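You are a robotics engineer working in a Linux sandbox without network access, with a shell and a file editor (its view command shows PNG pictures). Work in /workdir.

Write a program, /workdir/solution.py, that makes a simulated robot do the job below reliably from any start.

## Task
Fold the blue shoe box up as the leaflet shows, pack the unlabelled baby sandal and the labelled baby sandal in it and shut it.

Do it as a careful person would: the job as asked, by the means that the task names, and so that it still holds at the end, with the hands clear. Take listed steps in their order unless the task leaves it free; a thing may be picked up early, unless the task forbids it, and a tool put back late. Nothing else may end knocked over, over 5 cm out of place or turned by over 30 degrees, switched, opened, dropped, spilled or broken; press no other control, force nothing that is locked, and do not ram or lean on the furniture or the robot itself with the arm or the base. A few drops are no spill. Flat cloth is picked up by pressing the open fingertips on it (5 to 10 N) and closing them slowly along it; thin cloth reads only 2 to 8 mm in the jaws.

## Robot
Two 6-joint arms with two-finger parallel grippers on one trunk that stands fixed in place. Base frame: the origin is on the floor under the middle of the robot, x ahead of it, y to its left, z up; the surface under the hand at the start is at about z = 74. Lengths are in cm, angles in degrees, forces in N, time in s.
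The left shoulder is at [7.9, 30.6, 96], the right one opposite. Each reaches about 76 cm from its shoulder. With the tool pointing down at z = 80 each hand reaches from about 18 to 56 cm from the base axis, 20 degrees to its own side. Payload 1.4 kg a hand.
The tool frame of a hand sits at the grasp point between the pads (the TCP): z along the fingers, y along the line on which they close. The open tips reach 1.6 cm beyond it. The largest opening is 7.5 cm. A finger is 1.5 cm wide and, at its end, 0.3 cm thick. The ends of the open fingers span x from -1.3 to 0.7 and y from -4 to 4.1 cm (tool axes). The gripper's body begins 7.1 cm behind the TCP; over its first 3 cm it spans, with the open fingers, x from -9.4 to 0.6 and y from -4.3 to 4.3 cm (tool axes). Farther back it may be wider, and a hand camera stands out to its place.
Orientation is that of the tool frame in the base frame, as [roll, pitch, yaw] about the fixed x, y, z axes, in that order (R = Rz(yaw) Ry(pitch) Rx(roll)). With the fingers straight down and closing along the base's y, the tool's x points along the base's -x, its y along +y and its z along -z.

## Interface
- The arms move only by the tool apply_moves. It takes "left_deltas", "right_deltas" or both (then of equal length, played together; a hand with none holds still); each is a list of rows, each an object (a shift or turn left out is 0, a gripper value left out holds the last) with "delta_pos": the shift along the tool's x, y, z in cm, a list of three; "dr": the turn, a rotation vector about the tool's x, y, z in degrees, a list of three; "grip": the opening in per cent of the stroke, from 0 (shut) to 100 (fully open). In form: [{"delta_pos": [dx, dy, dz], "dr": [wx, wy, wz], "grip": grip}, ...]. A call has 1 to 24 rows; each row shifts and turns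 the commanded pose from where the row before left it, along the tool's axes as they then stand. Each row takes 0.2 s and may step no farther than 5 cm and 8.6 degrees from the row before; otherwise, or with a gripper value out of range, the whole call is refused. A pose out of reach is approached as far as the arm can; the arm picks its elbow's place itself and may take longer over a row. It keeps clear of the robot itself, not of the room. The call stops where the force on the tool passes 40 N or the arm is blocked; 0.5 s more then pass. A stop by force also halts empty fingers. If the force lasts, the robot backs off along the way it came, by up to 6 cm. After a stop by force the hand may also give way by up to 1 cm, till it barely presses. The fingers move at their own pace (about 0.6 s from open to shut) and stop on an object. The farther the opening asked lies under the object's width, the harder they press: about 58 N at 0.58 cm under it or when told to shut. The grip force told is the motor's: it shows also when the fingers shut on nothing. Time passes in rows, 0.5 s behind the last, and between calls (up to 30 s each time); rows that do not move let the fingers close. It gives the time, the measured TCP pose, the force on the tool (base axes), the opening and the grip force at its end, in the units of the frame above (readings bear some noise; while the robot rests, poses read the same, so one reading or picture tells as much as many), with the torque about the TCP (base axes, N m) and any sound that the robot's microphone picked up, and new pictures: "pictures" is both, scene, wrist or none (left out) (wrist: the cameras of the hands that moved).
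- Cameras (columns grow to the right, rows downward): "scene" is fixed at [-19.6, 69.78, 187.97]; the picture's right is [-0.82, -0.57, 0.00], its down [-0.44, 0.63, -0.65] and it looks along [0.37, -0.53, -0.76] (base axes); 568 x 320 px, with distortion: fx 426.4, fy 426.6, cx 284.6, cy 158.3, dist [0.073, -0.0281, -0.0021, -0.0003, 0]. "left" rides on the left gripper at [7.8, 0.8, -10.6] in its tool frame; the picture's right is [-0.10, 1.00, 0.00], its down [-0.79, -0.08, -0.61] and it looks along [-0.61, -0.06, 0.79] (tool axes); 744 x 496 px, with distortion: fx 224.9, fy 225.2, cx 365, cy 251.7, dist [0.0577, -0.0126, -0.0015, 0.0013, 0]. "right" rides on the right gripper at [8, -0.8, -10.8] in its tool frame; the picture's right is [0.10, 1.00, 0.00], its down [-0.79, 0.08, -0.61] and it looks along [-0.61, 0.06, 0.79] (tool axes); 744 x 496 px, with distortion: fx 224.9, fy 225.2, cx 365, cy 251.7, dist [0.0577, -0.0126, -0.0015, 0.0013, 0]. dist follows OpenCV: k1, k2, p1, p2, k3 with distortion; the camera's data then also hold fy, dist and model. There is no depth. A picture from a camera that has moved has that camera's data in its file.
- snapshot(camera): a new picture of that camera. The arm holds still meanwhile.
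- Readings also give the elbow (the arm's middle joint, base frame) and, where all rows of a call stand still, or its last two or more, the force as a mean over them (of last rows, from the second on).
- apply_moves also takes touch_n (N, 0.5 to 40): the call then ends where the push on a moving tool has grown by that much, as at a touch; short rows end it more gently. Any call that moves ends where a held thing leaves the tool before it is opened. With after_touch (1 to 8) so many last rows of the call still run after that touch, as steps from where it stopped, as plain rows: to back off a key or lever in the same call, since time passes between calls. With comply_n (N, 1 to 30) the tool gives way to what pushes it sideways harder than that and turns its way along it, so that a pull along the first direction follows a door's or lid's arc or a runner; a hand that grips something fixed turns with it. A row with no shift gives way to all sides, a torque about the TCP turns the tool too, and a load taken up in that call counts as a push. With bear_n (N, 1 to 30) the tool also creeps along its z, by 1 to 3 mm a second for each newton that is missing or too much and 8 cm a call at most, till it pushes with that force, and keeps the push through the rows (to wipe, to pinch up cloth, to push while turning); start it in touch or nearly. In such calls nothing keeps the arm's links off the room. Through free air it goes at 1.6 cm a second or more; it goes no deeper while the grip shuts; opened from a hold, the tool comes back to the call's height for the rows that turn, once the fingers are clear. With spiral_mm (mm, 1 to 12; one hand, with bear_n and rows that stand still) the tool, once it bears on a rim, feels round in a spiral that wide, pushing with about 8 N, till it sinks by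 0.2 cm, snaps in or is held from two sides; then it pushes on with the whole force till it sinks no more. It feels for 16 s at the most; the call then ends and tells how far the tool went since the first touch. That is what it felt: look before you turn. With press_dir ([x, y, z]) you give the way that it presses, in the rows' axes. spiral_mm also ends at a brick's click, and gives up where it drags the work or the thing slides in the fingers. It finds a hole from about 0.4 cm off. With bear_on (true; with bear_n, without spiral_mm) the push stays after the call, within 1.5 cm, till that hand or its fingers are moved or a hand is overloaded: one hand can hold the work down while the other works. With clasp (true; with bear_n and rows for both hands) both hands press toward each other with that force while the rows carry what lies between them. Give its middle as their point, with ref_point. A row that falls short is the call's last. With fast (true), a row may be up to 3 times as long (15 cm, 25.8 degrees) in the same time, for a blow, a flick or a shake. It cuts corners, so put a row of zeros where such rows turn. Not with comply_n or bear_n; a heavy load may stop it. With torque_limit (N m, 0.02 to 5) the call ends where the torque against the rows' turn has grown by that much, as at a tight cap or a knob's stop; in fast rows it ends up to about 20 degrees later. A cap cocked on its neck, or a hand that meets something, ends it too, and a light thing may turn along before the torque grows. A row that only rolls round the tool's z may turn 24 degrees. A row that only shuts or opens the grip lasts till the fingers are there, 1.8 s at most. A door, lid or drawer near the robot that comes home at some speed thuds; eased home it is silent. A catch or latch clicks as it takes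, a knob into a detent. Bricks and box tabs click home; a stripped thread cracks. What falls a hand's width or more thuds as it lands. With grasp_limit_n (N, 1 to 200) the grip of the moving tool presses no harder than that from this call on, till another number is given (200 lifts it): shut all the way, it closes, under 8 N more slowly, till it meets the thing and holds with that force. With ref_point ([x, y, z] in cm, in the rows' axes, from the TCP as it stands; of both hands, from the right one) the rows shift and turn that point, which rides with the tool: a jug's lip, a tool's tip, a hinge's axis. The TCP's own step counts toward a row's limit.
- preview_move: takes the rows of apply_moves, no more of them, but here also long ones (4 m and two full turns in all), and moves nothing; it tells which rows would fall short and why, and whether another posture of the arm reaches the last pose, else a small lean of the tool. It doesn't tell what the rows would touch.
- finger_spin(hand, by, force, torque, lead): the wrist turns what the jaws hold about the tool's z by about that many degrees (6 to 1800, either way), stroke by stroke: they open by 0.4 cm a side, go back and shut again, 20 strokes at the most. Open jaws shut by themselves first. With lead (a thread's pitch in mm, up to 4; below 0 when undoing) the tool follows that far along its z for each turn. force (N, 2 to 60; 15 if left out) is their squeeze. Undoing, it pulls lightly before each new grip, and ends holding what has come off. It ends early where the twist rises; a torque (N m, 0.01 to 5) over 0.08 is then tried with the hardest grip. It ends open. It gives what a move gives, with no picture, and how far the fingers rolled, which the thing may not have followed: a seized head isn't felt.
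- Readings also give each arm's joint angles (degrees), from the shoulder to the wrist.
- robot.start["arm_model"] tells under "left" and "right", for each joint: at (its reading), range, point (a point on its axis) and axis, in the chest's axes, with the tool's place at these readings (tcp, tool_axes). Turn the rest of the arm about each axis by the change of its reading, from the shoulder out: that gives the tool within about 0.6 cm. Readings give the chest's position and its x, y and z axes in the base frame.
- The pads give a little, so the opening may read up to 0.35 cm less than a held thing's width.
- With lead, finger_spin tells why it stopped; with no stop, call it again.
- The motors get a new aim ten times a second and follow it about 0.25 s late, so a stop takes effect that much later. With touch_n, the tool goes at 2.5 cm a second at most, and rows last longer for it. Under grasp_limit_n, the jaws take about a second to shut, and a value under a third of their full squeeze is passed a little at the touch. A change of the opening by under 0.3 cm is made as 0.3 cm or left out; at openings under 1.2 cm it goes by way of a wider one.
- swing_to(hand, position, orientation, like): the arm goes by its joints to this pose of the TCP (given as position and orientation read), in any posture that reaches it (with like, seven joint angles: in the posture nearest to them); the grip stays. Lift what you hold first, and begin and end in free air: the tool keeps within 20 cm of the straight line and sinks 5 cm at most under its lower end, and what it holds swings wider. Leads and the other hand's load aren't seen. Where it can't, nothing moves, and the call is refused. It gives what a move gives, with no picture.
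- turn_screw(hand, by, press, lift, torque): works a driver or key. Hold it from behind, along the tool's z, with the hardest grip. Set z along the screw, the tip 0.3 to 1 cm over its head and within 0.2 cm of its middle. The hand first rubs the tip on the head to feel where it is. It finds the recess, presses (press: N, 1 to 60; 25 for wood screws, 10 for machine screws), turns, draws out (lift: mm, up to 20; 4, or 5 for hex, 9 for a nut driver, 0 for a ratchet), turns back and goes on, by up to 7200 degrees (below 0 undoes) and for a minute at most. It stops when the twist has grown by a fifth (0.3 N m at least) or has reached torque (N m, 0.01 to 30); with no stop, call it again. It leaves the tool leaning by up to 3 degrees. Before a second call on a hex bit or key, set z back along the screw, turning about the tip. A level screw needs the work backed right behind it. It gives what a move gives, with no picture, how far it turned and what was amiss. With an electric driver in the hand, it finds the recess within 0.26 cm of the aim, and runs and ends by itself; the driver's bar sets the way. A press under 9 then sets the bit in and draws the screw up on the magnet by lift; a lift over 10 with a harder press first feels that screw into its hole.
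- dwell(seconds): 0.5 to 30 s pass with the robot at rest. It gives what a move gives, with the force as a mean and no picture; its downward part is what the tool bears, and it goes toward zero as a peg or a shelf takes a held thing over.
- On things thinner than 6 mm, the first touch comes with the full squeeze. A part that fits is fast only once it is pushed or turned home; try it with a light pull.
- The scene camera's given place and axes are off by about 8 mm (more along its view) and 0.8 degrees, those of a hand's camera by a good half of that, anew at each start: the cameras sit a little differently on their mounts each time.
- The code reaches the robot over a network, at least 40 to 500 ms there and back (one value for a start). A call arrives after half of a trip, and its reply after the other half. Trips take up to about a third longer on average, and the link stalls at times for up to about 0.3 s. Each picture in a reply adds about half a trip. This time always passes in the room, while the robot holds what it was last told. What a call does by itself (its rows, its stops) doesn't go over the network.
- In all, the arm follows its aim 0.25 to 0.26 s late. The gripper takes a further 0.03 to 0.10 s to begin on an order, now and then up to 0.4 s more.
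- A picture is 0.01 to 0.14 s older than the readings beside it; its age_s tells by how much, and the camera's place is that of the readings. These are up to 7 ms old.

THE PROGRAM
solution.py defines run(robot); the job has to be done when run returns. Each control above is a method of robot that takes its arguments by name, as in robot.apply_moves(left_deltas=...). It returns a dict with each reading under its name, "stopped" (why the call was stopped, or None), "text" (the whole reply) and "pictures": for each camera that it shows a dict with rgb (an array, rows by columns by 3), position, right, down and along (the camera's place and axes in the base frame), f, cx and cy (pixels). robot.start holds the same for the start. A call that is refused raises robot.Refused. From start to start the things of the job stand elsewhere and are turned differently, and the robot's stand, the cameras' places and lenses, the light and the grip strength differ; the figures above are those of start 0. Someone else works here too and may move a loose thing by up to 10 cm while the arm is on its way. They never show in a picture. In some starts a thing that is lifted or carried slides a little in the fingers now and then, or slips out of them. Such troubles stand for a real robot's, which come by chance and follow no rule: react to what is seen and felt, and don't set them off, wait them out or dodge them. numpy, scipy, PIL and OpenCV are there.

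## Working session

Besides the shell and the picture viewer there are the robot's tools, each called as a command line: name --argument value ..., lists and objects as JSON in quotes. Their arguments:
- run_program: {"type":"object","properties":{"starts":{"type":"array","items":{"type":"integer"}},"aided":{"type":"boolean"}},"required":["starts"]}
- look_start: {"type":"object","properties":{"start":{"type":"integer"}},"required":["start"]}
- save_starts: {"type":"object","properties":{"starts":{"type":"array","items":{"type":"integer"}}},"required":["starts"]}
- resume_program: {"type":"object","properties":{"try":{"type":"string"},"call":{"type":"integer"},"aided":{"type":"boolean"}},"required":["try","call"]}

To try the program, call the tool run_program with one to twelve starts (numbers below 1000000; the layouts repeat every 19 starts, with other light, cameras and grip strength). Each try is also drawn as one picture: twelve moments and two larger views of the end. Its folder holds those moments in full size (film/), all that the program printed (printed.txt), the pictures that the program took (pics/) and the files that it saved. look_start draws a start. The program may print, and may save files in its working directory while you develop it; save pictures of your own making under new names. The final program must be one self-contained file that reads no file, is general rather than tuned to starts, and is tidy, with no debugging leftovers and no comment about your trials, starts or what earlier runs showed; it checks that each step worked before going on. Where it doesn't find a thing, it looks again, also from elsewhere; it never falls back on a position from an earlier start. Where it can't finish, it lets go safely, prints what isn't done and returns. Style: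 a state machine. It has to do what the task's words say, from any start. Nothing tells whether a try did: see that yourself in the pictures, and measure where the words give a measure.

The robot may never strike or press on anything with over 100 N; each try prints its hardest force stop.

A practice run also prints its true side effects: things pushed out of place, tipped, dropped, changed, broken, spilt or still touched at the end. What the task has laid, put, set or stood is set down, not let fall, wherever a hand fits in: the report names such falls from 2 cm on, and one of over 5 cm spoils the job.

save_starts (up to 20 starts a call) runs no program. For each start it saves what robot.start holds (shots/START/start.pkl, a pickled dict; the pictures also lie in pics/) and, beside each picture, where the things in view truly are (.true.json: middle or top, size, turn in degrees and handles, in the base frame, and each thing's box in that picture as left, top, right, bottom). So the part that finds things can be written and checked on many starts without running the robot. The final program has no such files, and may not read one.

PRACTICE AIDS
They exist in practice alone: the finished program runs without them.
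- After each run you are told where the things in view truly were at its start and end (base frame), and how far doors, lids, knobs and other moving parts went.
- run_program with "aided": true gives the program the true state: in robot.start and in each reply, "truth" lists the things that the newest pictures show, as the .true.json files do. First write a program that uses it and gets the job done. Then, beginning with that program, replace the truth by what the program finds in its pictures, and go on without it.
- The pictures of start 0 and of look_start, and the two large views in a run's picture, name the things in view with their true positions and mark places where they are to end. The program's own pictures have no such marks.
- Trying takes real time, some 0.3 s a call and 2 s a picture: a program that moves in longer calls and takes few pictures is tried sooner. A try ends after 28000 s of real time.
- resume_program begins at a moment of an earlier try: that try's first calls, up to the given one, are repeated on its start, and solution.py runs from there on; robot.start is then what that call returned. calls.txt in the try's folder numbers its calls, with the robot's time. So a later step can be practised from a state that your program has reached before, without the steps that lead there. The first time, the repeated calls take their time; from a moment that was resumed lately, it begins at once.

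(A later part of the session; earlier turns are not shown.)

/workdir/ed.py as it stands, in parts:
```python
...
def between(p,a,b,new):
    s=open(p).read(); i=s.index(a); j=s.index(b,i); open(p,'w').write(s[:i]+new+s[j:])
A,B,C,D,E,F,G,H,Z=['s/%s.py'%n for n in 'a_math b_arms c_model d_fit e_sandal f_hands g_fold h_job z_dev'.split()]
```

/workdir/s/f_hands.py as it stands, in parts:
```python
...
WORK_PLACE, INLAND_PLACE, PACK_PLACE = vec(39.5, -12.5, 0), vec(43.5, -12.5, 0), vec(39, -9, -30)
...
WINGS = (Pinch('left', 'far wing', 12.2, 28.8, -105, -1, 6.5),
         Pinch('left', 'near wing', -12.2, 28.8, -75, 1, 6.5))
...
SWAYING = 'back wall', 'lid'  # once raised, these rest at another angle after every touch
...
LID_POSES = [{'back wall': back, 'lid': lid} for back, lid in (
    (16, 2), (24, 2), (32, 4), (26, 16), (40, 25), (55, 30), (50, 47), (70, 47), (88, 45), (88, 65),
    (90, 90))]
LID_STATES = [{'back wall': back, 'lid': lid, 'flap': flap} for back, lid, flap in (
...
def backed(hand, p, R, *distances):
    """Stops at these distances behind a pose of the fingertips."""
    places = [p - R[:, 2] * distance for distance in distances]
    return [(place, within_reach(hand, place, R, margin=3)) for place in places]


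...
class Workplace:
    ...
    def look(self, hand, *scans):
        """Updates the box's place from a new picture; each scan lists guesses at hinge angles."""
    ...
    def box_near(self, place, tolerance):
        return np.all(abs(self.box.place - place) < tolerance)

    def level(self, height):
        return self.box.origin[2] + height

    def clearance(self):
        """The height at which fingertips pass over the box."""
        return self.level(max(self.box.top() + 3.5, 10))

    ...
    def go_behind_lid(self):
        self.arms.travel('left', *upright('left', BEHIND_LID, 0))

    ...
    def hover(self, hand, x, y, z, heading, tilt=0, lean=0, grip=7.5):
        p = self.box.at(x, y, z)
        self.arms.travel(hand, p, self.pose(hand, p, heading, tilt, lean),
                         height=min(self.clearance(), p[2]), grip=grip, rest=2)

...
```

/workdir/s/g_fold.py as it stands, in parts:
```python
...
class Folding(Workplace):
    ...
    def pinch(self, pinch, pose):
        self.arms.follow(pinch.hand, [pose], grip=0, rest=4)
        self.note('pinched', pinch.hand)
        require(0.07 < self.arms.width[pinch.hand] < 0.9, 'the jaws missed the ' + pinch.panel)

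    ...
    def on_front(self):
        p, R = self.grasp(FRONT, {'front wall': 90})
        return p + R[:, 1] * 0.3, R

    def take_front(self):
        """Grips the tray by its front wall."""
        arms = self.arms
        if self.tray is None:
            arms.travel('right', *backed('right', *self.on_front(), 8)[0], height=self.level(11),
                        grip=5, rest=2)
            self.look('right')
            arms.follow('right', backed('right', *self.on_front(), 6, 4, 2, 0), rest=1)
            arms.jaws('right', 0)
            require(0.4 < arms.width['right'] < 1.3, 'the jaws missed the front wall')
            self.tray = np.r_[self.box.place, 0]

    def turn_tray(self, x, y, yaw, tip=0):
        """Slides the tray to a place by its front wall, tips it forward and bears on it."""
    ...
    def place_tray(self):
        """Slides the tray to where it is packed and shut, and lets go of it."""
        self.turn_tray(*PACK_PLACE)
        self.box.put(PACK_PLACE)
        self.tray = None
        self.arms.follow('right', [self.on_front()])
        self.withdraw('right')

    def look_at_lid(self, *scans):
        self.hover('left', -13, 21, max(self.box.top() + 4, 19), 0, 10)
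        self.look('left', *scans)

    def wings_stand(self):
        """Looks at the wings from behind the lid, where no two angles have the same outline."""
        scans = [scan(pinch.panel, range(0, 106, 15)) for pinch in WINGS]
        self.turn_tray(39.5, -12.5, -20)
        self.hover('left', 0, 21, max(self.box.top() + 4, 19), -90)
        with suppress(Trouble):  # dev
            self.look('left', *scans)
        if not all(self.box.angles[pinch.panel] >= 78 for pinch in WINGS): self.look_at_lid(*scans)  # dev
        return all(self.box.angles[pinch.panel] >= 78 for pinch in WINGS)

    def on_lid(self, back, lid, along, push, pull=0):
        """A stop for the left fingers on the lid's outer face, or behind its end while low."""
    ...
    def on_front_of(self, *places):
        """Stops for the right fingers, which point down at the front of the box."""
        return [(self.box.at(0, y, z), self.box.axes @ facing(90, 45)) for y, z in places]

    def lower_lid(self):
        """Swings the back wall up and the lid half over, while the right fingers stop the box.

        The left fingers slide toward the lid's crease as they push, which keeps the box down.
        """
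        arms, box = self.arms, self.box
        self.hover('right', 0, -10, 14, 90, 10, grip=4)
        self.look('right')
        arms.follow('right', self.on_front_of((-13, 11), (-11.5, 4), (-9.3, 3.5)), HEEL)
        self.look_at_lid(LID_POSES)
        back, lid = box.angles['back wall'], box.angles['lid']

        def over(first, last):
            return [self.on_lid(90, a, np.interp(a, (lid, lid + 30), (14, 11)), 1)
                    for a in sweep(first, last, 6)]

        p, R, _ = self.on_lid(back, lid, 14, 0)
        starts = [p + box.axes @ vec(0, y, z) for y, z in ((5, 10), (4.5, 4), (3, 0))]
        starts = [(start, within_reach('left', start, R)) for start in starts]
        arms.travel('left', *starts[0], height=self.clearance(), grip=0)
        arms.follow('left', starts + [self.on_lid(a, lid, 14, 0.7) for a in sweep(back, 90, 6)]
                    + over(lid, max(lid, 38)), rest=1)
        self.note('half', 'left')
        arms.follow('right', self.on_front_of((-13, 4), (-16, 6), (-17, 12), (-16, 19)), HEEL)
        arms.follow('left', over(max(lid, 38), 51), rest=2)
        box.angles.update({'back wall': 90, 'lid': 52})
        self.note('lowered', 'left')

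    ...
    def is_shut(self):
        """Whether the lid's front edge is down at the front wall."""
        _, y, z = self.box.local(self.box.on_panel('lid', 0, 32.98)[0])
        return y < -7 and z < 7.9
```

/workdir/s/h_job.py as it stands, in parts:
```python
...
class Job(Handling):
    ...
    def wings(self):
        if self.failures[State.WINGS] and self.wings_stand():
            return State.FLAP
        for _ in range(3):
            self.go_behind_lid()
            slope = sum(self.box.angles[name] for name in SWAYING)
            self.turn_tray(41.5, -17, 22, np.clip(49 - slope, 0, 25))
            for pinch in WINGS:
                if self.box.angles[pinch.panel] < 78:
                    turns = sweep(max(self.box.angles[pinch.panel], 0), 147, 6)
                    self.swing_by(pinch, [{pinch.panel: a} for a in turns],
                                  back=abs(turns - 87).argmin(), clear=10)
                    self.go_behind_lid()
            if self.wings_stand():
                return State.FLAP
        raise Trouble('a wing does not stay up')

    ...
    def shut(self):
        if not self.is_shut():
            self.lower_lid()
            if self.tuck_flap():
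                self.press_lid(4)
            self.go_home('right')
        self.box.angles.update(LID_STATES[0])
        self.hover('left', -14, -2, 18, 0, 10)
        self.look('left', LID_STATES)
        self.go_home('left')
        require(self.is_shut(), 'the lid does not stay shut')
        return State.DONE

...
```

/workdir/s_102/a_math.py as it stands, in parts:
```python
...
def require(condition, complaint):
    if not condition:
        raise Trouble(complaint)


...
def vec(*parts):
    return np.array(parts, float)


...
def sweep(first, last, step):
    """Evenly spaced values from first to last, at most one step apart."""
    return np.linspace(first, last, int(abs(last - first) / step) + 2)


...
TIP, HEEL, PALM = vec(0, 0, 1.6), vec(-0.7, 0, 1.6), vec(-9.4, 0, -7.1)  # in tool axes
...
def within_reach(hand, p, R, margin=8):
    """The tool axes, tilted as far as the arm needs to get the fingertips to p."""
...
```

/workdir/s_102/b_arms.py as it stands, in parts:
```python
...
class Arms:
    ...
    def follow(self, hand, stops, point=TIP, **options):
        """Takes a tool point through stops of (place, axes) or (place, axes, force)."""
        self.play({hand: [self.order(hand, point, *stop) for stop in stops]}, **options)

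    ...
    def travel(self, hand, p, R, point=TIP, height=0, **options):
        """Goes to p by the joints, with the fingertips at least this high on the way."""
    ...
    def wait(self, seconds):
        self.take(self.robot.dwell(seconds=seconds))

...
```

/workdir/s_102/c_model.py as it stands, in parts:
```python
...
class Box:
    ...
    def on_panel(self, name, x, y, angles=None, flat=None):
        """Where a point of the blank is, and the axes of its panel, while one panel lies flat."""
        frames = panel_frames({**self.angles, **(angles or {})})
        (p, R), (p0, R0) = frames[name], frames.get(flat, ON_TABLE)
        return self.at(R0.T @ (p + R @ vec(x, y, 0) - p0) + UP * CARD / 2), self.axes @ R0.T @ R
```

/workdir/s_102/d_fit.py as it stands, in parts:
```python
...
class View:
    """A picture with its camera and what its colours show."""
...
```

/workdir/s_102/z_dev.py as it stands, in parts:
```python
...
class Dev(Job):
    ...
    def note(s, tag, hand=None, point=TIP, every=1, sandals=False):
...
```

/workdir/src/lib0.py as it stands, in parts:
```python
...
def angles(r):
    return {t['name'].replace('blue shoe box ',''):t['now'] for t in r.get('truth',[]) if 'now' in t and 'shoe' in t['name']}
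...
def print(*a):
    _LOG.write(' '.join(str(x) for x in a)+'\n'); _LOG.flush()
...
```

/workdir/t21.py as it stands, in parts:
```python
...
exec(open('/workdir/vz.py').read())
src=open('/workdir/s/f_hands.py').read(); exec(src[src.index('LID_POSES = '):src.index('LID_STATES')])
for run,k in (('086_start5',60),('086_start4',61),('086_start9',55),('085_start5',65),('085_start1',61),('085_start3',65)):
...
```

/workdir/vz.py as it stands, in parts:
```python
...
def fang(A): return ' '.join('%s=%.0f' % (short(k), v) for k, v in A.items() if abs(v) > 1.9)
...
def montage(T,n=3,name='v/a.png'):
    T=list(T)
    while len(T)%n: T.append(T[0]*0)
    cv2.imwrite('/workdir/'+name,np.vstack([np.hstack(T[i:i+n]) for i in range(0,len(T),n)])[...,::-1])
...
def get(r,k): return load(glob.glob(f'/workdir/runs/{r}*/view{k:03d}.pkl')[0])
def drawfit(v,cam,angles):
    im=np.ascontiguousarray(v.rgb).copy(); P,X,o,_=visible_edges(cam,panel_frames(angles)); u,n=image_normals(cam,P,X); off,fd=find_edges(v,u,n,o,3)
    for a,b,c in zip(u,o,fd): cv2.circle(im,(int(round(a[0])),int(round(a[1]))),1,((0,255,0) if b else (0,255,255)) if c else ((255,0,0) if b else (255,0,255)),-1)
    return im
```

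```bash
cd /workdir; cat > v/t1.py <<'E'
exec(open('vz.py').read())
r='103_start398'
T=[]
for k in (48,49,54,57,62,65,66,67,68):
    d=get(r,k); v=View(d['rgb'],d['camera']); B=d['B']
    res=[]
    for bw in (2,9,16,23,30):
        A={**B.angles,'back wall':bw}
        f=look(v,B,A,{'back wall':5,'lid':5})
        res.append((round(f.score),round(f.angles['back wall']),round(f.angles['lid'])))
    print(k,d['hand'],res)
    if k in (48,49,54,57,65,67): T.append(cv2.resize(d['rgb'],None,fx=.8,fy=.8))
montage(T,2)
E
python3 v/t1.py; sed -n 1,60p s/f_hands.py | head -5; sed -n 168,178p s/g_fold.py; cat s/z_dev.py | head -90
```

```text
48 left [(277, 21, -1), (283, 21, -1), (285, 21, -1), (285, 21, -1), (284, 21, -1)]
49 right [(192, 15, 1), (197, 17, -1), (202, 19, -3), (203, 21, -6), (200, 23, -8)]
54 left [(166, 16, 4), (169, 16, 3), (170, 16, 3), (169, 16, 3), (166, 17, 3)]
57 right [(203, 12, 3), (205, 14, 1), (206, 16, -1), (206, 17, -3), (200, 19, -4)]
62 right [(197, 13, 1), (199, 14, 1), (202, 14, 0), (217, 15, 0), (211, 15, 0)]
65 right [(221, 9, -1), (221, 10, -3), (219, 11, -4), (218, 12, -5), (216, 14, -7)]
66 right [(34, 2, -2), (34, 9, -2), (36, 16, -2), (36, 23, -2), (36, 30, -2)]
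67 left [(332, 9, -2), (333, 9, -2), (332, 10, -2), (330, 10, -2), (325, 10, -2)]
68 right [(239, 0, -1), (237, 0, -2), (234, 1, -2), (230, 2, -3), (221, 2, -4)]

# ---------------------------------------------------------------- where the hands work

HOME = {hand: vec(30, 40 * side, 92) for hand, side in SIDE.items()}
BEHIND_LID = vec(30, 34, 100)
                       for push in sweep(6, stroke.press, 3.3)], pad, grip=3)
        arms.wait(10)
        self.note('creased', hand, pad)
        arms.follow(hand, [(behind(140), R, -UP * 5)]
                    + [(behind(a), R) for a in (135, 120, 105, 90, 72)]
                    + [(behind(72) + UP * z, R) for z in (2, 5)], pad)

    def grasp(self, pinch, angles, flat=None):
        """Place and axes of the tool on the pinched panel at these hinge angles."""
        p, R = self.box.on_panel(pinch.panel, pinch.x, pinch.y, angles, flat)
        return p, R @ pinch.axes

# ---------------------------------------------------------------- development only
import pickle, base64, sys, traceback, zlib
np.set_printoptions(precision=1, suppress=True, linewidth=170)
_LOG = open('log.txt', 'w')
def log(*a):
    _LOG.write(' '.join(str(x) for x in a) + '\n'); _LOG.flush()
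def fmt(v): return '(' + ' '.join('%.1f' % x for x in v) + ')'
def short(k): return ''.join(w[0] for w in k.split()).upper() if k not in ('far wing', 'flap') else {'far wing': 'FWi', 'flap': 'FL'}[k]
def fang(A): return ' '.join('%s=%.0f' % (short(k), v) for k, v in A.items() if abs(v) > 1.9)
class Halt(Exception): pass
class Spy:
    def __init__(s, robot):
        s.r = robot; s.start = robot.start; s.Refused = robot.Refused; s.things = {}; s.n = 0; s.time = 0; s.absorb(robot.start)
    def absorb(s, r):
        s.last = r; s.time = r.get('time', s.time)
        for t in r.get('truth', []): s.things[t['name']] = t
        if r.get('stopped') or any('reach' in k for k in r): log('!! STOP', r['time'], r['stopped'], [str(r[k])[-160:] for k in r if 'reach' in k], where())
        for k in r if 'time' in r else ():
            if not k.startswith(('left_', 'right_', 'chest', 'stop', 'left joints', 'right joints')) and k not in ('time', 'stopped', 'text', 'pictures', 'truth', 'arm_model'): log('!! KEY', r.get('time'), k, str(r[k])[:110], where(1))
        return r
    def __getattr__(s, name):
        def call(**k):
            s.n += 1
            return s.absorb(getattr(s.r, name)(**k))
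        return call
def where(n=3):
    f = sys._getframe(); o = []
    while f:
        if isinstance(f.f_locals.get('self'), Job) and f.f_code.co_name != 'work': o.append(f.f_code.co_name + ':' + str(f.f_lineno))
        f = f.f_back
    return '<'.join(o[:n])
def plain(x):
    if isinstance(x, Camera): return ('CAM', x.__dict__)
    if type(x) in (list, tuple): return type(x)(plain(v) for v in x)
    if type(x) is dict: return {k: plain(v) for k, v in x.items()}
    return x
def rich(x):
    if type(x) is tuple and len(x) == 2 and type(x[0]) is str and x[0] == 'CAM': return Camera(**x[1])
    if type(x) in (list, tuple): return type(x)(rich(v) for v in x)
    if type(x) is dict: return {k: rich(v) for k, v in x.items()}
    return x
class Dev(Job):
    limit, until, troubles, k, c, count, state = 3, None, 0, 0, 0, 0, None
    def true_angles(s):
        A = {}
        for n, t in s.arms.robot.things.items():
            if 'now' in t and 'shoe box' in n:
                n = n.replace('blue shoe box ', '').replace('lid ', '')
                a, b = ('far', 'near') if s.arms.mirrored else ('near', 'far')
                A[n.replace('left', a).replace('right', b)] = t['now']
        return A
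    def true_box(s):
        b = s.arms.robot.things.get('blue shoe box')
        if b is None: return None
        x, y, z = b['centre']
        return vec(x, -y, wrap(180 - b['yaw']), b['tilt']) if s.arms.mirrored else vec(x, y, b['yaw'], b['tilt'])
    def true_sandals(s):
        m = -1 if s.arms.mirrored else 1
        return ' '.join(n[0].upper() + fmt([t['centre'][0], m * t['centre'][1], t['centre'][2] - 74, wrap(m * (t['yaw'] + 90), 180), t.get('tilt', 0)]) for n, t in s.arms.robot.things.items() if n.endswith('baby sandal'))
    def note(s, tag, hand=None, point=TIP, every=1, sandals=False):
        s.count += 1
        if s.count % every: return
        a = s.arms; t = s.true_box(); o = ['##', tag, a.robot.time]
        if hand:
            p, R = a.true_pose(hand, a.sent[hand])
            o += [hand[0], fmt(a.at(hand, point) - 74 * UP if sandals else s.box.local(a.at(hand, point))), 'lag', fmt(s.box.axes.T @ (p + R @ point - a.at(hand, point))), 'w', a.width[hand]]
        log(*o, '' if t is None else fmt(t), s.true_sandals() if sandals else fang(s.true_angles()))
        if tag.startswith('TROUBLE'):
            log('   at', ' < '.join('%s:%d' % (f.name, f.lineno) for f in traceback.extract_tb(sys.exc_info()[2])[::-1][:5]))
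            if not DRY: s.arms.picture('scene')
            s.troubles += 1
            if s.troubles >= s.limit: raise Halt()
    def view(s, hand):
        v = Job.view(s, hand)
        if not DRY:
            s.k += 1
            pickle.dump(dict(hand=hand, rgb=v.rgb, cam=v.camera.__dict__, box=dict(s.box.__dict__), true=s.true_box(), angles=s.true_angles(), things=s.arms.robot.things, mirrored=s.arms.mirrored,
                             pose={h: (s.arms.at(h, 0 * TIP), s.arms.axes(h), s.arms.width[h]) for h in SIDE}, time=s.arms.robot.time, where=where()), open('view%03d.pkl' % s.k, 'wb'))
        return v
    def seen(s, hand, fit, angles, scans):
        t, T = s.true_box(), s.true_angles(); s.pending = ['look', s.k, hand[0], s.arms.robot.time, '%d/%d e%.1f' % (getattr(fit, 'count', 0), getattr(fit, 'wrong', 0), getattr(fit, 'error', 9)), '' if fit.good else 'BAD']
        s.pending += [fang({k: v for k, v in angles.items() if any(k in g[0] for g in scans)})] if type(scans) is tuple else [] if scans is None else [' '.join('%.2f%s' % (a, fmt(b)) for a, b in scans)]
        s.pending += ['| dA', fang({k: angles[k] - T[k] for k in T if abs(angles[k] - T[k]) > 4})] if T else []
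        if not fit.good: log(*s.pending, '' if t is None else fmt(t)); s.pending = None
    def adopt(s, hand, view, fit):
        Job.adopt(s, hand, view, fit); t = s.true_box()
        log(*s.pending, 'box', fmt(s.box.place), '' if t is None else 'err ' + fmt(s.box.place - t[:3]))
    def survey(s):
        try: Job.survey(s)
```

View /workdir/v/a.png

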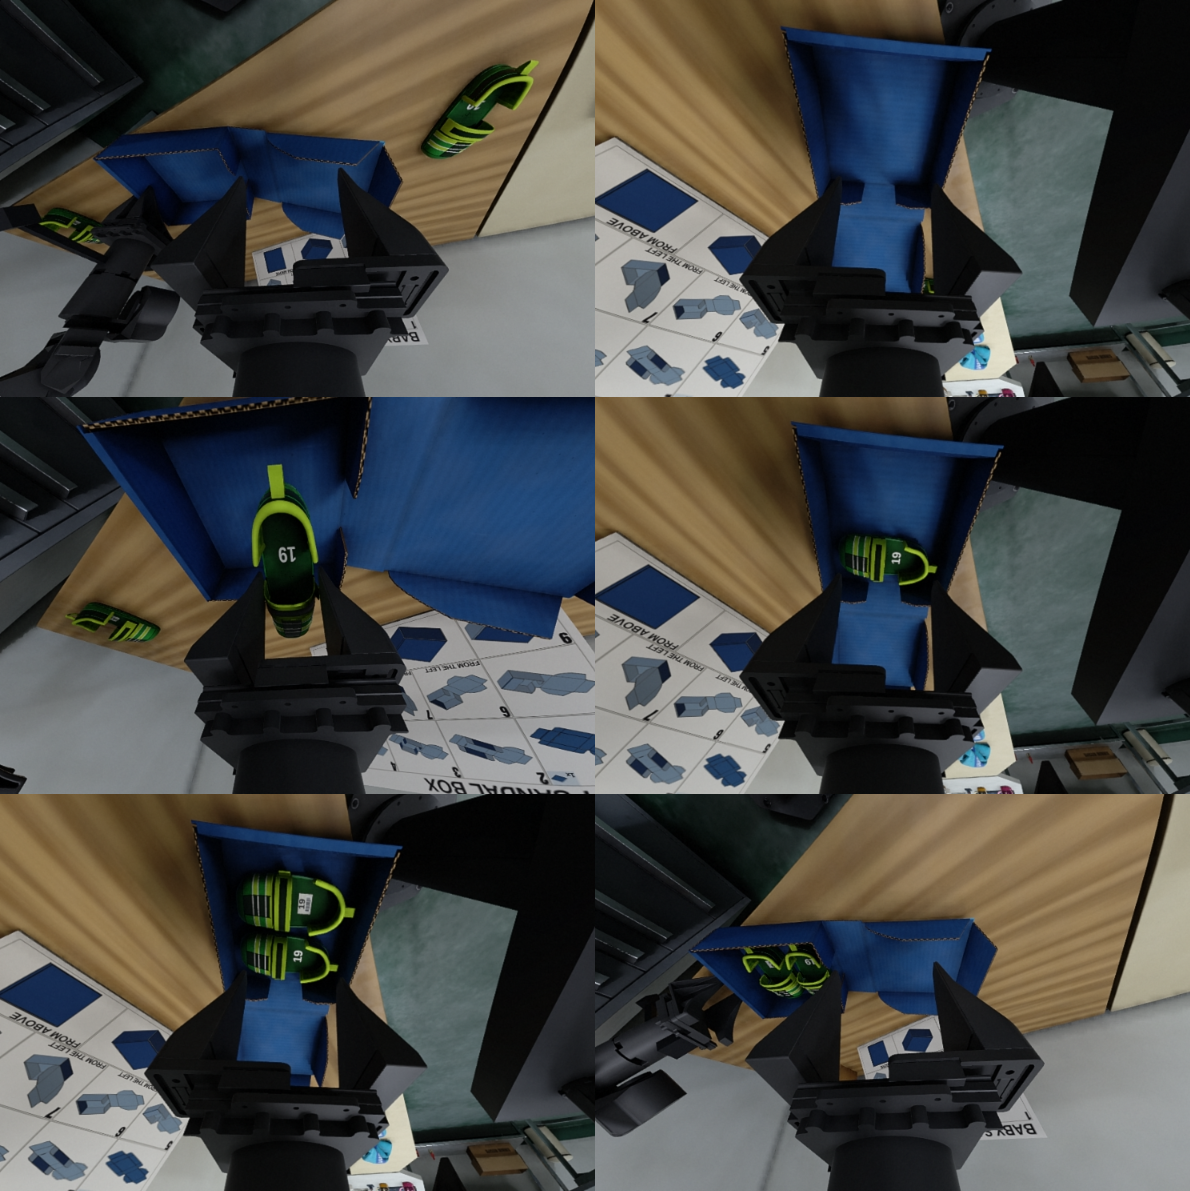

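```bash
cd /workdir; cat > v/t1.py <<'E'
exec(open('vz.py').read())
r='103_start398'
montage([cv2.resize(get(r,k)['rgb'],None,fx=.8,fy=.8) for k in (70,71,74,75,82,83)],2)
E
python3 v/t1.py; wc -l runs/103_start398/calls.txt; tail -3 runs/103_start398/calls.txt | cut -c1-200; grep -n ' 998\.' runs/103_start398/calls.txt | cut -c1-120; ls -l --time-style=full-iso runs/102_start*/film.png runs/102_start*/solution.py runs/103_start39[78]/film.png | cut -c30-; sed -n 1,60p s/g_fold.py; cat dry.py
```

```text
507 runs/103_start398/calls.txt
505 1259.2 s apply_moves
506 1262.4 s apply_moves
507 1263.5 s swing_to
386:386 998.1 s apply_moves
387:387 998.5 s snapshot
202 1970-01-01 00:00:00.000000000 +0000 runs/102_start199/film.png
736 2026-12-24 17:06:37.303794744 +0000 runs/102_start199/solution.py
131 1970-01-01 00:00:00.000000000 +0000 runs/102_start220/film.png
736 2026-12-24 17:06:35.623563120 +0000 runs/102_start220/solution.py
834 1970-01-01 00:00:00.000000000 +0000 runs/102_start238/film.png
736 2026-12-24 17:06:40.571410313 +0000 runs/102_start238/solution.py
483 1970-01-01 00:00:00.000000000 +0000 runs/102_start252/film.png
736 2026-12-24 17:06:40.199791739 +0000 runs/102_start252/solution.py
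140 1970-01-01 00:00:00.000000000 +0000 runs/102_start278/film.png
736 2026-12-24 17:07:08.534837992 +0000 runs/102_start278/solution.py
118 1970-01-01 00:00:00.000000000 +0000 runs/103_start397/film.png
323 1970-01-01 00:00:00.000000000 +0000 runs/103_start398/film.png


# ---------------------------------------------------------------- folding card

MOST_GIVE = 11.5  # an arm that stays farther behind its command counts as blocked

# Front wall's angle, inner wall's angle to it, lean of the tool, push ahead, push up.
LIFTING = ((0, 12, 38, 1.5, 0), (3, 19, 38, 2, 1), (7, 26, 38, 2.2, 1.5), (12, 32, 38, 2.4, 1.6),
           (18, 35, 36, 2.4, 1.2), (26, 35, 33, 2.2, 0.7), (35, 35, 30, 2.2, 0.3))
# The same, after the opening of the jaws.
ROLLING = ((2, 48, 35, 24, 2, 0), (4, 60, 35, 20, 2, -0.3), (6, 72, 35, 16, 2, -0.5),
           (7.5, 82, 35, 14, 2.2, -0.8), (7.5, 87, 43, 14, 3, -2), (7.5, 87, 55, 14, 2.5, -3.5),
           (7.5, 87, 68, 14, 2, -4), (7.5, 87, 80, 14, 1.8, -4.2), (7.5, 87, 92, 14, 1.5, -4.5),
           (6.8, 87, 104, 13, 1.5, -4.5), (5.8, 87, 116, 10, 1.5, -4.5), (5, 88, 128, 6, 1.5, -4),
           (4.2, 88, 140, 2, 1.5, -3.5), (3.2, 89, 152, 0, 1.5, -3))


class Folding(Workplace):
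    """The ways in which the hands hold, slide and fold the card."""

    def hold(self, hold, force=22):
        self.hover('left', hold.x, hold.y, 9, *hold[2:], grip=0)
        self.look('left')
        p = self.box.at(hold.x, hold.y, CARD)
        R = self.pose('left', p, *hold[2:])
        while np.linalg.norm(self.arms.order('left', TIP, p, R, -force * UP)[0] - p) > MOST_GIVE:
            force -= 1
        self.held = p, R
        self.arms.follow('left', landing(p, R, force), rest=2)
        self.note('held %d' % force, 'left')
        require(np.linalg.norm(self.arms.at('left') - p) < 2.5, 'the fingers missed the card')

    def lift_hold(self):
        p, R = self.held
        self.arms.follow('left', [(p, R, -4 * UP)] + raised('left', p, R, 0, 2, 5))
        self.held = None

    def release(self):
        """Takes the free hand away, then the one that holds."""
        self.go_home('right')
        self.lift_hold()
        self.go_home('left')

    def slide(self, goal):
        """Drags the blank to a place with the fingertips of both hands."""
        arms, box, start = self.arms, self.box, self.box.place
        spots = {'left': vec(-2, 22, CARD), 'right': vec(-2, -13.5, CARD)}

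        def stop(hand, part, force=None):
            x, y, yaw = start + (goal - start) * part
            p = vec(x, y, box.origin[2]) + rot_z(yaw) @ spots[hand]
            return p, within_reach(hand, p, facing(-85 * SIDE[hand], 5), margin=14), force

        for hand in reversed(SIDE):
            p, R, _ = stop(hand, 0)
            arms.travel(hand, p + 3 * UP, R, height=self.clearance(), grip=0)
        ways = {hand: stop(hand, 1)[0] - stop(hand, 0)[0] for hand in SIDE}
        pulls = {hand: 3 * way / max(np.linalg.norm(way), 1) for hand, way in ways.items()}
        parts = sweep(0, 1, 1.2 / max(*map(np.linalg.norm, ways.values()), 1))
        plan = [(0, 0, 0), (0, 3, 0), (0, 5, 0), (0, 5, 0)] + [(part, 5, 1) for part in parts]
import sys,os,pickle,numpy as np,base64,warnings
from scipy.spatial.transform import Rotation as Rot
warnings.simplefilter('ignore')
os.makedirs('/tmp/dry',exist_ok=True); src=open('/workdir/solution.py').read(); os.chdir('/tmp/dry')
G={}; exec(compile(src,'/workdir/solution.py','exec'),G); st=int(sys.argv[1]) if len(sys.argv)>1 else 15
LIM=float(sys.argv[2]) if len(sys.argv)>2 else 1.5
sys.path.insert(0,'/workdir'); from tr import truth
import dev as D
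SEQ={}; G['DRY']=True; J=G['Dev']; T=truth(st)
class FakeFit: good=sure=True; score=1
def look(j,hand,*scans):
    if scans and (scans[0] is G['LID_POSES'] or scans[0] is G['LID_STATES']): scans=()
    if scans and "wall top" in scans[0][0]:
        k=SEQ['F']=SEQ.get('F',-1)+1; j.box.angles.update(G['FRONT_STATES'][[0,0,1,1,-1][min(k,4)]]); scans=()
    for n in [n for g in scans for n in g[0]]:
        k=SEQ[n]=SEQ.get(n,-1)+1
        seq=[12,86] if "side" in n else [25] if n=="back wall" else [67] if n=="flap" else [11] if n=='wall top' else [90] if n=='lid' else [85]
        j.box.angles[n]=seq[min(k,len(seq)-1)]
    return G['View'].__new__(G['View'])
J.look=look; J.seen=lambda *a:None
def fit(j,*a,**k): f=FakeFit(); f.angles=j.box.angles; return f
J.fit=fit
def adopt(j,*a):
    if not SEQ.get('found'): SEQ['found']=1; j.box.put(j.true_box()[:3])
J.adopt=adopt if not G.get('STATE') else lambda *a:None
J.offset_in_jaws=lambda *a:0.3
J.along_jaws=lambda *a:np.array([])
G['best_places']=lambda *a:[(0,0,0)]
C=G['Calibration']; C.add_view=lambda *a:None; C.solve=lambda s:True
SAND={}
def sandals():
    if not SAND:
        m=-1 if G['JOB'].arms.mirrored else 1
        for n,t in T.items():
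            if n.endswith('baby sandal'): SAND[n]=G['Sandal'](np.array([t['centre'][0],m*t['centre'][1],74.]),m*(t['yaw']+90),82)
    return SAND
G['see_sandals']=lambda v,z:list(sandals().values())
sd=J.set_down
def set_down(j,hand,p,R,**k):
    n=min(sandals(),key=lambda n:np.linalg.norm(SAND[n].p-j.taken[1])); SAND[n]=G['Sandal'](np.r_[p[:2],74],G['bearing'](-R[:,0]),82); print('   set down',n,p.round(1)); sd(j,hand,p,R)
J.set_down=set_down
def contents(j):
    j.hover('right',0,0,15,90); return [s for s in sandals().values() if max(abs(j.box.local(s.p)))<9]
J.contents=contents
fs=J.free_spot
def free_spot(j,hand,views): return fs(j,hand,[G['View'](*j.arms.seen(j.arms.robot.start['pictures'][n])) for n in ('scene',j.arms.real(hand))])
J.free_spot=free_spot
A=G['Arms']; order=A.order
class Pose(tuple): pass
def noforce(s,hand,point,p,R,force=None):
    o=Pose(order(s,hand,point,p,R,force*np.array([1,1,0]) if os.environ.get('SLIP') and force is not None else None))
    o.forced=order(s,hand,point,p,R,force); return o
A.order=noforce
from scipy.spatial import cKDTree
def linkgap(a,b):
    cut=lambda S:(S[0][S[1]>=9],S[1][S[1]>=9])
    return min(D.gap(cut(a),b),D.gap(a,cut(b)))
play=A.play; LAST={}
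def checked(s,paths,**k):
    w=(9,); b=99
    for goals in list(zip(*paths.values()))[::-2][::-1]:
        for h,g in zip(paths,goals): LAST[h]=getattr(g,'forced',g)
        S={h:D.arm_skin(h,*LAST.get(h,s.sent[h]),s.width[h]) for h in ('left','right')}; w=min(w,linkgap(*S.values()))
        for h in paths: X,I=S[h]; b=min(b,X[(I<9)&(X[:,2]<84.5),0].min(initial=99))
    if b<18: print(where(),'| command body %.1f'%b)
    if w[0]<LIM+1: print(where(),'| command',float(w[0]),w[1:])
    return play(s,paths,**k)
A.play=checked
def where():
    f=sys._getframe(); o=[]
    while f:
        if f.f_code.co_filename.endswith('solution.py') and isinstance(f.f_locals.get('self'),G['Job']) and f.f_code.co_name!='work': o.append(f.f_code.co_name+':'+str(f.f_lineno)+(' '+str(f.f_locals['name']) if 'name' in f.f_locals and not o else ''))
        f=f.f_back
    return ' < '.join(o[:3])
GRID={n:(lambda g:np.vstack([g[(g@P.normals.T<=P.limits).all(1)],P.rim]))(np.array([[x,y,0] for x in np.arange(-15.3,15.4,.6) for y in np.arange(-23,39,.6)])) for n,P in G['PANELS'].items()}
def cardtree():
    b=G['JOB'].box
    if b is None: return cKDTree(np.zeros((1,3)))
    return cKDTree(np.vstack([(GRID[n]@R.T+p)@b.axes.T+b.origin for n,(p,R) in G['panel_frames'](b.angles).items()]))
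class Mock:
    class Refused(Exception): pass
    def __init__(s):
        s.start=pickle.load(open(f'/workdir/shots/{st}/start.pkl','rb')); s.start['truth']=list(truth(st).values()); s.t=0; s.n=0
        s.P={h:(np.array(s.start[h+'_position']),D.rpy(s.start[h+'_orientation'])) for h in ('left','right')}; s.w={'left':7.5,'right':7.5}
        if G.get('STATE'):
            d=pickle.loads(G['zlib'].decompress(base64.b64decode(G['STATE']))); s.P=dict(d['arms']['sent']); s.start['truth']=list(d['things'].values()); s.start=s.reply()
    def least(s,h):
        j=G.get('JOB')
        if j is None: return 0
        return 3.9 if 'lift' in where() or (j.taken and j.arms.real(j.taken[0])==h) else .7 if 'take_front' in where() or 'lock_front' in where() or (j.tray is not None and j.arms.real('right')==h) else .16
    def reply(s):
        r=dict(s.start); s.t+=.6; s.n+=1; r['time']=round(s.t,1)
        for h,(p,R) in s.P.items():
            r[h+'_position']=list(p); r[h+'_orientation']=list(Rot.from_matrix(R).as_euler('xyz',degrees=True)); r[h+'_width']=max(s.w[h],s.least(h))
        if 'lock_front' in where(): r['heard']='click'
        return r
    def swing_to(s,hand,position,orientation): s.P[hand]=(np.array(position),D.rpy(orientation)); return s.reply()
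    def snapshot(s,camera): return s.reply()
    def dwell(s,seconds): s.t+=seconds; return s.reply()
    def apply_moves(s,**k):
        worst=(9,); cw=(9,); K=cardtree(); body=99; low=99; mq=99; a=G['JOB'].arms
        N=max(len(k.get(h+'_deltas',[])) for h in s.P); assert N<=24
        for i in range(N):
            for h in s.P:
                if h+'_deltas' not in k: continue
                r=k[h+'_deltas'][i]; p,R=s.P[h]; d=np.array(r.get('delta_pos',[0,0,0.])); w=np.array(r.get('dr',[0,0,0.]))
                assert np.linalg.norm(d)<=5 and np.linalg.norm(w)<=8.6,(d,w)
                s.P[h]=(p+R@d,R@Rot.from_rotvec(np.radians(w)).as_matrix()); s.w[h]=r.get('grip',s.w[h]/.075)*.075
                mq=min(mq,G['joint_margin'](G['inverse'](h,*s.P[h])))
            if i%2==0 or i==N-1:
                S={a.real(h):D.arm_skin(a.real(h),*a.true_pose(a.real(h),a.reflect(s.P[h])),s.w[h]) for h in s.P}
                worst=min(worst,D.gap(*S.values())+(i,))
                for h in S:
                    if a.real(h)+'_deltas' in k:
                        X,I=S[h]; m=(I<9)&(X[:,2]<84.5)
                        if m.any(): body=min(body,X[m,0].min())
                        m=(I!=0)&(I!=2); d=K.query(X[m],distance_upper_bound=3)[0]; cw=min(cw,(round(d.min(),1),h,D.PART[I[m][d.argmin()]]))
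                        low=min(low,X[(I>3)|(I==1)|(I==3),2].min())
        o=[]
        if worst[0]<LIM: o.append(f'hands {float(worst[0])} {worst[1:]}')
        if cw[0]<1.2: o.append(f'card {float(cw[0])} {cw[1:]}')
        if body<17.3: o.append(f'body x={body:.1f}')
        if low<76: o.append(f'low z={low:.1f}')
        if mq<3: o.append(f'joint {mq:.1f}')
        if o: print(where(),'|',*o)
        s.t+=.2*N
        return s.reply()
m=Mock()
try: G['run'](m); print('dry ok',m.n,'calls',round(m.t),'s'); os.system('grep -A1 -E "TROUBLE|EXC" log.txt')
except Exception:
    import traceback; print(traceback.format_exc()[-900:])
```

View /workdir/v/a.png

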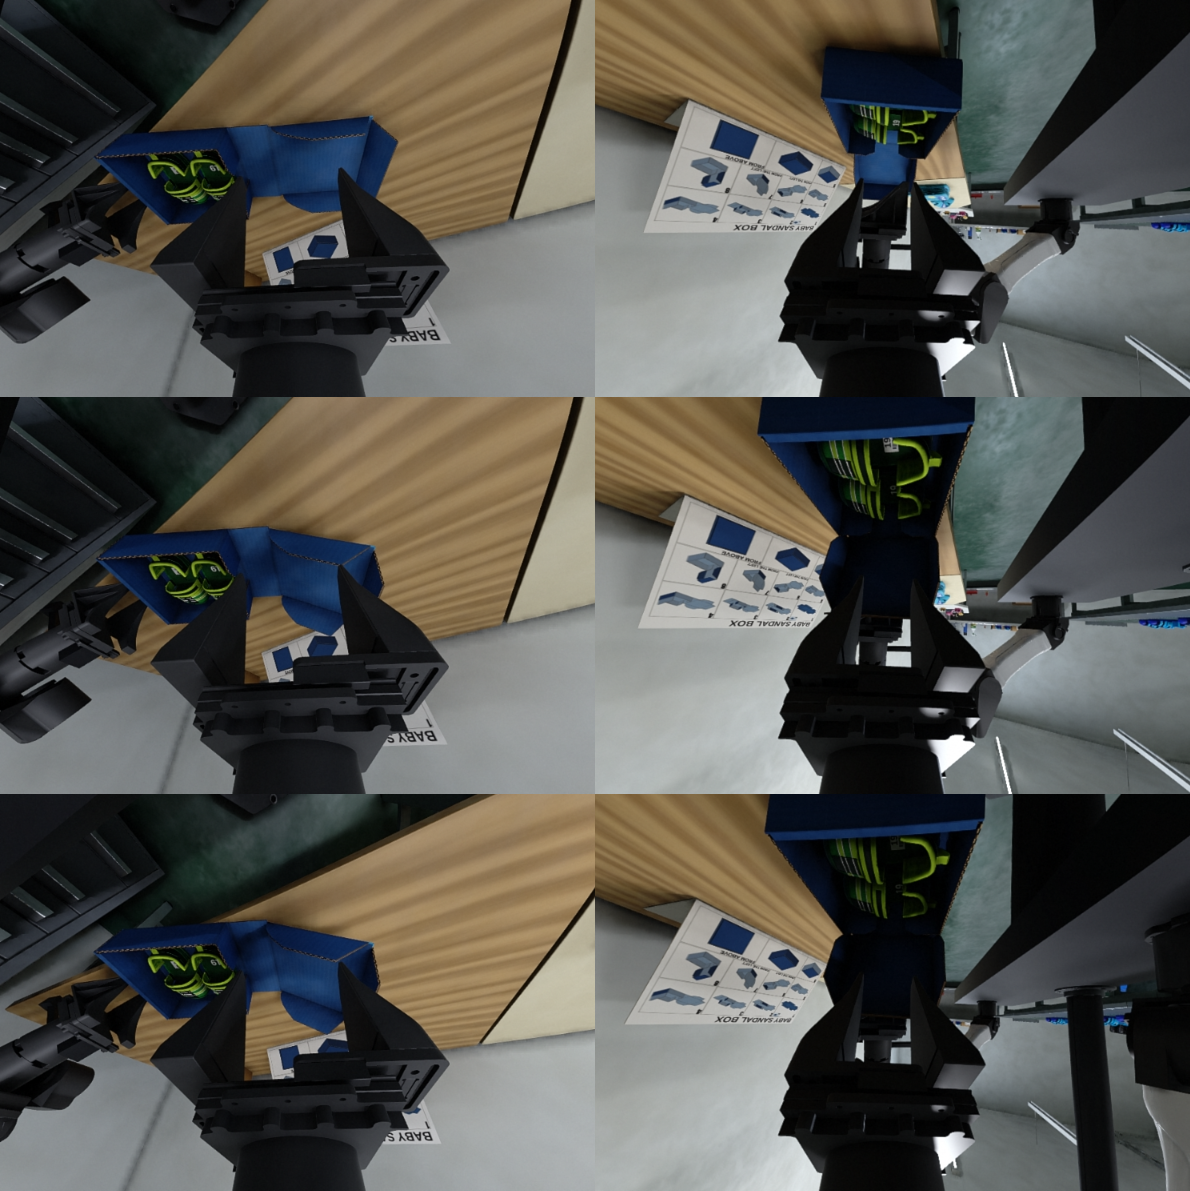

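```bash
cd /workdir; cp -r s s_103; cat > v/e1.py <<'E'
from ed import *
between(G, "        with suppress(Trouble):  # dev\n            self.look('left', *scans)", "        return all(self.box.angles[pinch.panel] >= 78 for pinch in WINGS)\n\n    def on_lid", "        self.look('left', *scans)\n")
E
cat ed.py; python3 - <<'E'
import re
G='/workdir/s/g_fold.py'; H='/workdir/s/h_job.py'; F='/workdir/s/f_hands.py'
def sub(f,a,b):
    s=open(f).read(); assert s.count(a)==1,(s.count(a),a); open(f,'w').write(s.replace(a,b))
sub(G,'''        with suppress(Trouble):  # dev
            self.look('left', *scans)
        if not all(self.box.angles[pinch.panel] >= 78 for pinch in WINGS): self.look_at_lid(*scans)  # dev
''','''        self.look('left', *scans)
''')
sub(G,'''    def take_front(self):
        """Grips the tray by its front wall."""''','''    def take_front(self, opening=5):
        """Grips the tray by its front wall."""''')
sub(G,"                        grip=5, rest=2)\n            self.look('right')\n            arms.follow('right', backed('right', *self.on_front(), 6, 4, 2, 0), rest=1)",
      "                        grip=opening, rest=2)\n            self.look('right')\n            arms.follow('right', backed('right', *self.on_front(), 6, 4, 2, 0), rest=1)")
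sub(G,'''and lets go of it."""
        self.turn_tray(*PACK_PLACE)''','''and lets go of it."""
        self.take_front(NARROW)
        self.turn_tray(*PACK_PLACE)''')
sub(G,'''MOST_GIVE = 11.5  # an arm that stays farther behind its command counts as blocked
''','''MOST_GIVE = 11.5  # an arm that stays farther behind its command counts as blocked
NARROW = 3.6  # jaws this far open pass the front wall without touching a packed sandal
''')
a=open(G).read(); i=a.index("    def lower_lid(self):"); j=a.index("        self.note('half', 'left')")
open(G,'w').write(a[:i]+'''    def stop_box(self):
        """Sets the right fingers before the box and sees how the lid stands."""
        self.hover('right', 0, -10, 14, 90, 10, grip=4)
        self.look('right')
        self.arms.follow('right', self.on_front_of((-13, 11), (-11.5, 4), (-9.3, 3.5)), HEEL)
        self.look_at_lid(LID_POSES)

    def lid_height(self):
        return self.box.on_panel('lid', 0, 32.98)[0][2] - self.level(0)

    def way_under_lid(self, back, lid):
        """Stops that bring the left fingers down behind the lid, ready to slip under its end."""
        p, R, _ = self.on_lid(back, lid, 14, 0)
        places = [p + self.box.axes @ vec(0, y, z) for y, z in ((5, 10), (4.5, 4), (3, 0))]
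        return [(place, within_reach('left', place, R)) for place in places]

    def prop_lid(self):
        """Creases the back wall anew when the lid has sunk too low for the fingers.

        The tray is tipped forward, so that they can get under the lid all the same.
        """
        arms, box = self.arms, self.box
        arms.follow('right', self.on_front_of((-11.5, 4), (-13, 11)), HEEL)
        self.take_front(NARROW)
        self.turn_tray(*PACK_PLACE)
        self.look_at_lid()
        box.angles['lid'] = lid = max(box.angles['lid'], 0)
        starts = self.way_under_lid(15, lid)
        swing = [self.on_lid(a, lid, 14, 0.7) for a in sweep(15, 88, 6)]
        leaving = self.way_under_lid(22, lid)[::-1]
        self.hover('left', -8, 40, 24, 0)
        self.turn_tray(*PACK_PLACE, 22)
        arms.travel('left', *starts[0], height=self.clearance(), grip=0)
        arms.follow('left', starts + swing[:1], rest=1)
        self.turn_tray(*PACK_PLACE)
        arms.follow('left', swing)
        arms.wait(10)
        self.note('propped', 'left')
        arms.follow('left', swing[1:][::-1] + leaving)
        box.angles['back wall'] = 28
        self.place_tray()

    def lower_lid(self):
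        """Swings the back wall up and the lid half over, while the right fingers stop the box.

        The left fingers slide toward the lid's crease as they push, which keeps the box down.
        """
        arms, box = self.arms, self.box
        back, lid = box.angles['back wall'], box.angles['lid']
        require(self.lid_height() > 5, 'the lid hangs too low for the fingers')

        def over(first, last):
            return [self.on_lid(90, a, np.interp(a, (lid, lid + 30), (14, 11)), 1)
                    for a in sweep(first, last, 6)]

        starts = self.way_under_lid(back, lid)
        arms.travel('left', *starts[0], height=self.clearance(), grip=0)
        arms.follow('left', starts + [self.on_lid(a, lid, 14, 0.7) for a in sweep(back, 90, 6)]
                    + over(lid, max(lid, 38)), rest=1)
'''+a[j:])
sub(H,'''        if not self.is_shut():
            self.lower_lid()
''','''        slope = sum(self.box.angles[name] for name in SWAYING)
        if slope < 100 and not self.box_near(PACK_PLACE, (3, 3, 9)):
            self.place_tray()
        if not self.is_shut():
            self.stop_box()
            if self.lid_height() < 6:
                self.prop_lid()
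                self.stop_box()
            self.lower_lid()
''')
sub(F,'''    (16, 2), (24, 2), (32, 4), (26, 16), (40, 25), (55, 30), (50, 47), (70, 47), (88, 45), (88, 65),
    (90, 90))]''','''    (5, 0), (16, 2), (24, 2), (32, 4), (26, 16), (40, 25), (55, 30), (50, 47), (70, 47), (88, 45),
    (88, 65), (90, 90))]''')
E
grep -n "class Box" -A48 s/c_model.py; grep -n "def travel" -A42 s/b_arms.py; grep -n "def withdraw" -A22 s/f_hands.py; grep -n "def sweep" -A6 s/a_math.py;  grep -n "def facing" -A8 s/*.py
```

```text
def sub(p,a,b,n=1):
    s=open(p).read(); assert s.count(a)>=1,(p,a); open(p,'w').write(s.replace(a,b) if n==0 else s.replace(a,b,n))
def between(p,a,b,new):
    s=open(p).read(); i=s.index(a); j=s.index(b,i); open(p,'w').write(s[:i]+new+s[j:])
A,B,C,D,E,F,G,H,Z=['s/%s.py'%n for n in 'a_math b_arms c_model d_fit e_sandal f_hands g_fold h_job z_dev'.split()]
146:class Box:
147-    """Where the box stands and how far each hinge is folded."""
148-
149-    def __init__(self, x, y, yaw, table):
150-        self.origin, self.yaw = vec(x, y, table), yaw
151-        self.angles = dict.fromkeys(HINGES, 0.0)
152-
153-    @property
154-    def axes(self):
155-        return rot_z(self.yaw)
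156-
157-    def at(self, *place):
158-        return self.origin + self.axes @ np.ravel(place)
159-
160-    @property
161-    def place(self):
162-        return np.r_[self.origin[:2], self.yaw]
163-
164-    def put(self, place):
165-        *self.origin[:2], self.yaw = place
166-
167-    def local(self, points):
168-        return (points - self.origin) @ self.axes
169-
170-    def top(self):
171-        return card_spots(self.angles)[:, 2].max()
172-
173-    def on_panel(self, name, x, y, angles=None, flat=None):
174-        """Where a point of the blank is, and the axes of its panel, while one panel lies flat."""
175-        frames = panel_frames({**self.angles, **(angles or {})})
176-        (p, R), (p0, R0) = frames[name], frames.get(flat, ON_TABLE)
177-        return self.at(R0.T @ (p + R @ vec(x, y, 0) - p0) + UP * CARD / 2), self.axes @ R0.T @ R
157:    def travel(self, hand, p, R, point=TIP, height=0, **options):
158-        """Goes to p by the joints, with the fingertips at least this high on the way."""
159-        start, goal = self.sent[hand], self.order(hand, point, p, R)
160-        marks = [inverse(hand, *start)]
161-        for pose in (start, goal):
162-            tip = pose[0] + pose[1] @ TIP
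163-            if tip[2] < height:
164-                tip[2] = height
165-                lifted = within_reach(hand, tip, pose[1], margin=2)
166-                marks.append(inverse(hand, tip - lifted @ TIP, lifted))
167-        marks.append(inverse(hand, *goal))
168-        path = []
169-        for a, b in zip(marks, marks[1:]):
170-            count = max(rows_between(forward(hand, a), forward(hand, b), 4.3, 7.5),
171-                        int(abs(b - a).max() / 8) + 1)
172-            path += [forward(hand, a + (b - a) * (i + 1) / count) for i in range(count)]
173-        self.play({hand: path}, **options)
174-
175-    def jaws(self, hand, opening, **options):
176-        self.play({hand: [self.sent[hand]]}, grip=opening, rest=2, **options)
177-
178-    def wait(self, seconds):
179-        self.take(self.robot.dwell(seconds=seconds))
180-
181-    def picture(self, name):
182-        """A new picture of a hand's camera or of the scene, with its camera."""
183-        real = self.real(name) if name in SIDE else name
184-        shot = self.robot.snapshot(camera=real)['pictures'][real]
185-        return self.seen(shot)
186-
187-    def seen(self, shot):
188-        camera = Camera.of(shot)
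189-        if self.mirrored:
190-            return np.ascontiguousarray(shot['rgb'][:, ::-1]), camera.mirrored()
191-        return shot['rgb'], camera
192-
263:    def withdraw(self, hand):
264-        """Opens the jaws a little and draws the hand back along its fingers."""
265-        arms = self.arms
266-        arms.follow(hand, backed(hand, arms.at(hand), arms.axes(hand), 0, 0, 0, 3, 6, 8),
267-                    grip=arms.width[hand] + 3, grasp_limit_n=200)
75:def sweep(first, last, step):
76-    """Evenly spaced values from first to last, at most one step apart."""
77-    return np.linspace(first, last, int(abs(last - first) / step) + 2)
78-
79-
80-UP = vec(0, 0, 1)
81-DOWN = np.diag([-1.0, 1.0, -1.0])
s/a_math.py:84:def facing(heading, tilt=0, lean=0):
s/a_math.py-85-    """Tool pointing down with its body toward the heading and its camera opposite.
s/a_math.py-86-
s/a_math.py-87-    A tilt takes the fingertips toward the heading, a lean to the left of it.
s/a_math.py-88-    """
s/a_math.py-89-    return rot_z(heading) @ rot_y(-tilt) @ rot_x(lean) @ DOWN
s/a_math.py-90-
s/a_math.py-91-
s/a_math.py-92-# ---------------------------------------------------------------- arm kinematics
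```

```bash
cd /workdir; python3 - <<'E'
from ed import *
sub(G,"        self.hover('left', -8, 40, 24, 0)\n","        self.go_behind_lid()\n")
sub(H,"self.lid_height() < 6:","self.lid_height() < 6.5:")
E
cat > v/t1.py <<'E'
exec(open('vz.py').read())
T=[]
for r,k in (('103_start398',66),('103_start398',77),('103_start395',63),('103_start397',73)):
    d=get(r,k); v=View(d['rgb'],d['camera']); B=d['B']
    f=look(v,B,B.angles,{'back wall':5,'lid':5})
    print(k,f.score,f.count,f.wrong,f.good,fang(f.angles))
    T.append(drawfit(v,f.camera,f.angles))
montage(T,2)
E
python3 v/t1.py; grep -n "class Fit" -A75 s/d_fit.py | grep -n -i -E "good|sure|score|wrong|count"
```

```text
66 34.611868813598896 116 53 True FW=95 WT=90 IW=90 BW=10 L=-2 FL=68 NS=90 NW=86 NFE=90 NBE=93 FS=95 FWi=87 FFE=87 FBE=88
77 21.424274718770956 96 51 False FW=96 WT=90 IW=90 BW=3 L=25 FL=68 NS=90 NW=86 NFE=90 NBE=94 FS=94 FWi=87 FFE=86 FBE=89
63 75.34060011999556 138 26 True FW=94 WT=90 IW=90 BW=19 FL=69 NS=91 NW=87 NFE=90 NBE=90 FS=92 FWi=87 FFE=87 FBE=94
73 134.5638702623013 221 23 True FW=93 WT=93 IW=93 BW=26 FL=69 NS=94 NW=86 NFE=87 NBE=95 FS=94 FWi=87 FFE=87 FBE=93
11:111-        self.change, self.score = np.zeros(len(prior)), -np.inf
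12:112-        self.good = self.sure = False
27:127-        wrong = (~found & np.where(outline, (inside < -0.3) | (outside > 0.5),
29:129-        self.score = -np.inf
30:130-        self.good, self.sure = (found.sum() > max(40, times * wrong) for times in (2, 3.5))
31:131-        self.count, self.wrong = found.sum(), wrong  # dev
48:148-            self.sureness = jacobian.T @ (jacobian * weights[:, None]) + prior
49:149-            step = step - np.linalg.solve(self.sureness, jacobian.T @ (weights * misses)
54:154-        self.score = (1 - squares / 4).sum() - wrong - self.change @ prior @ self.change / 2
```

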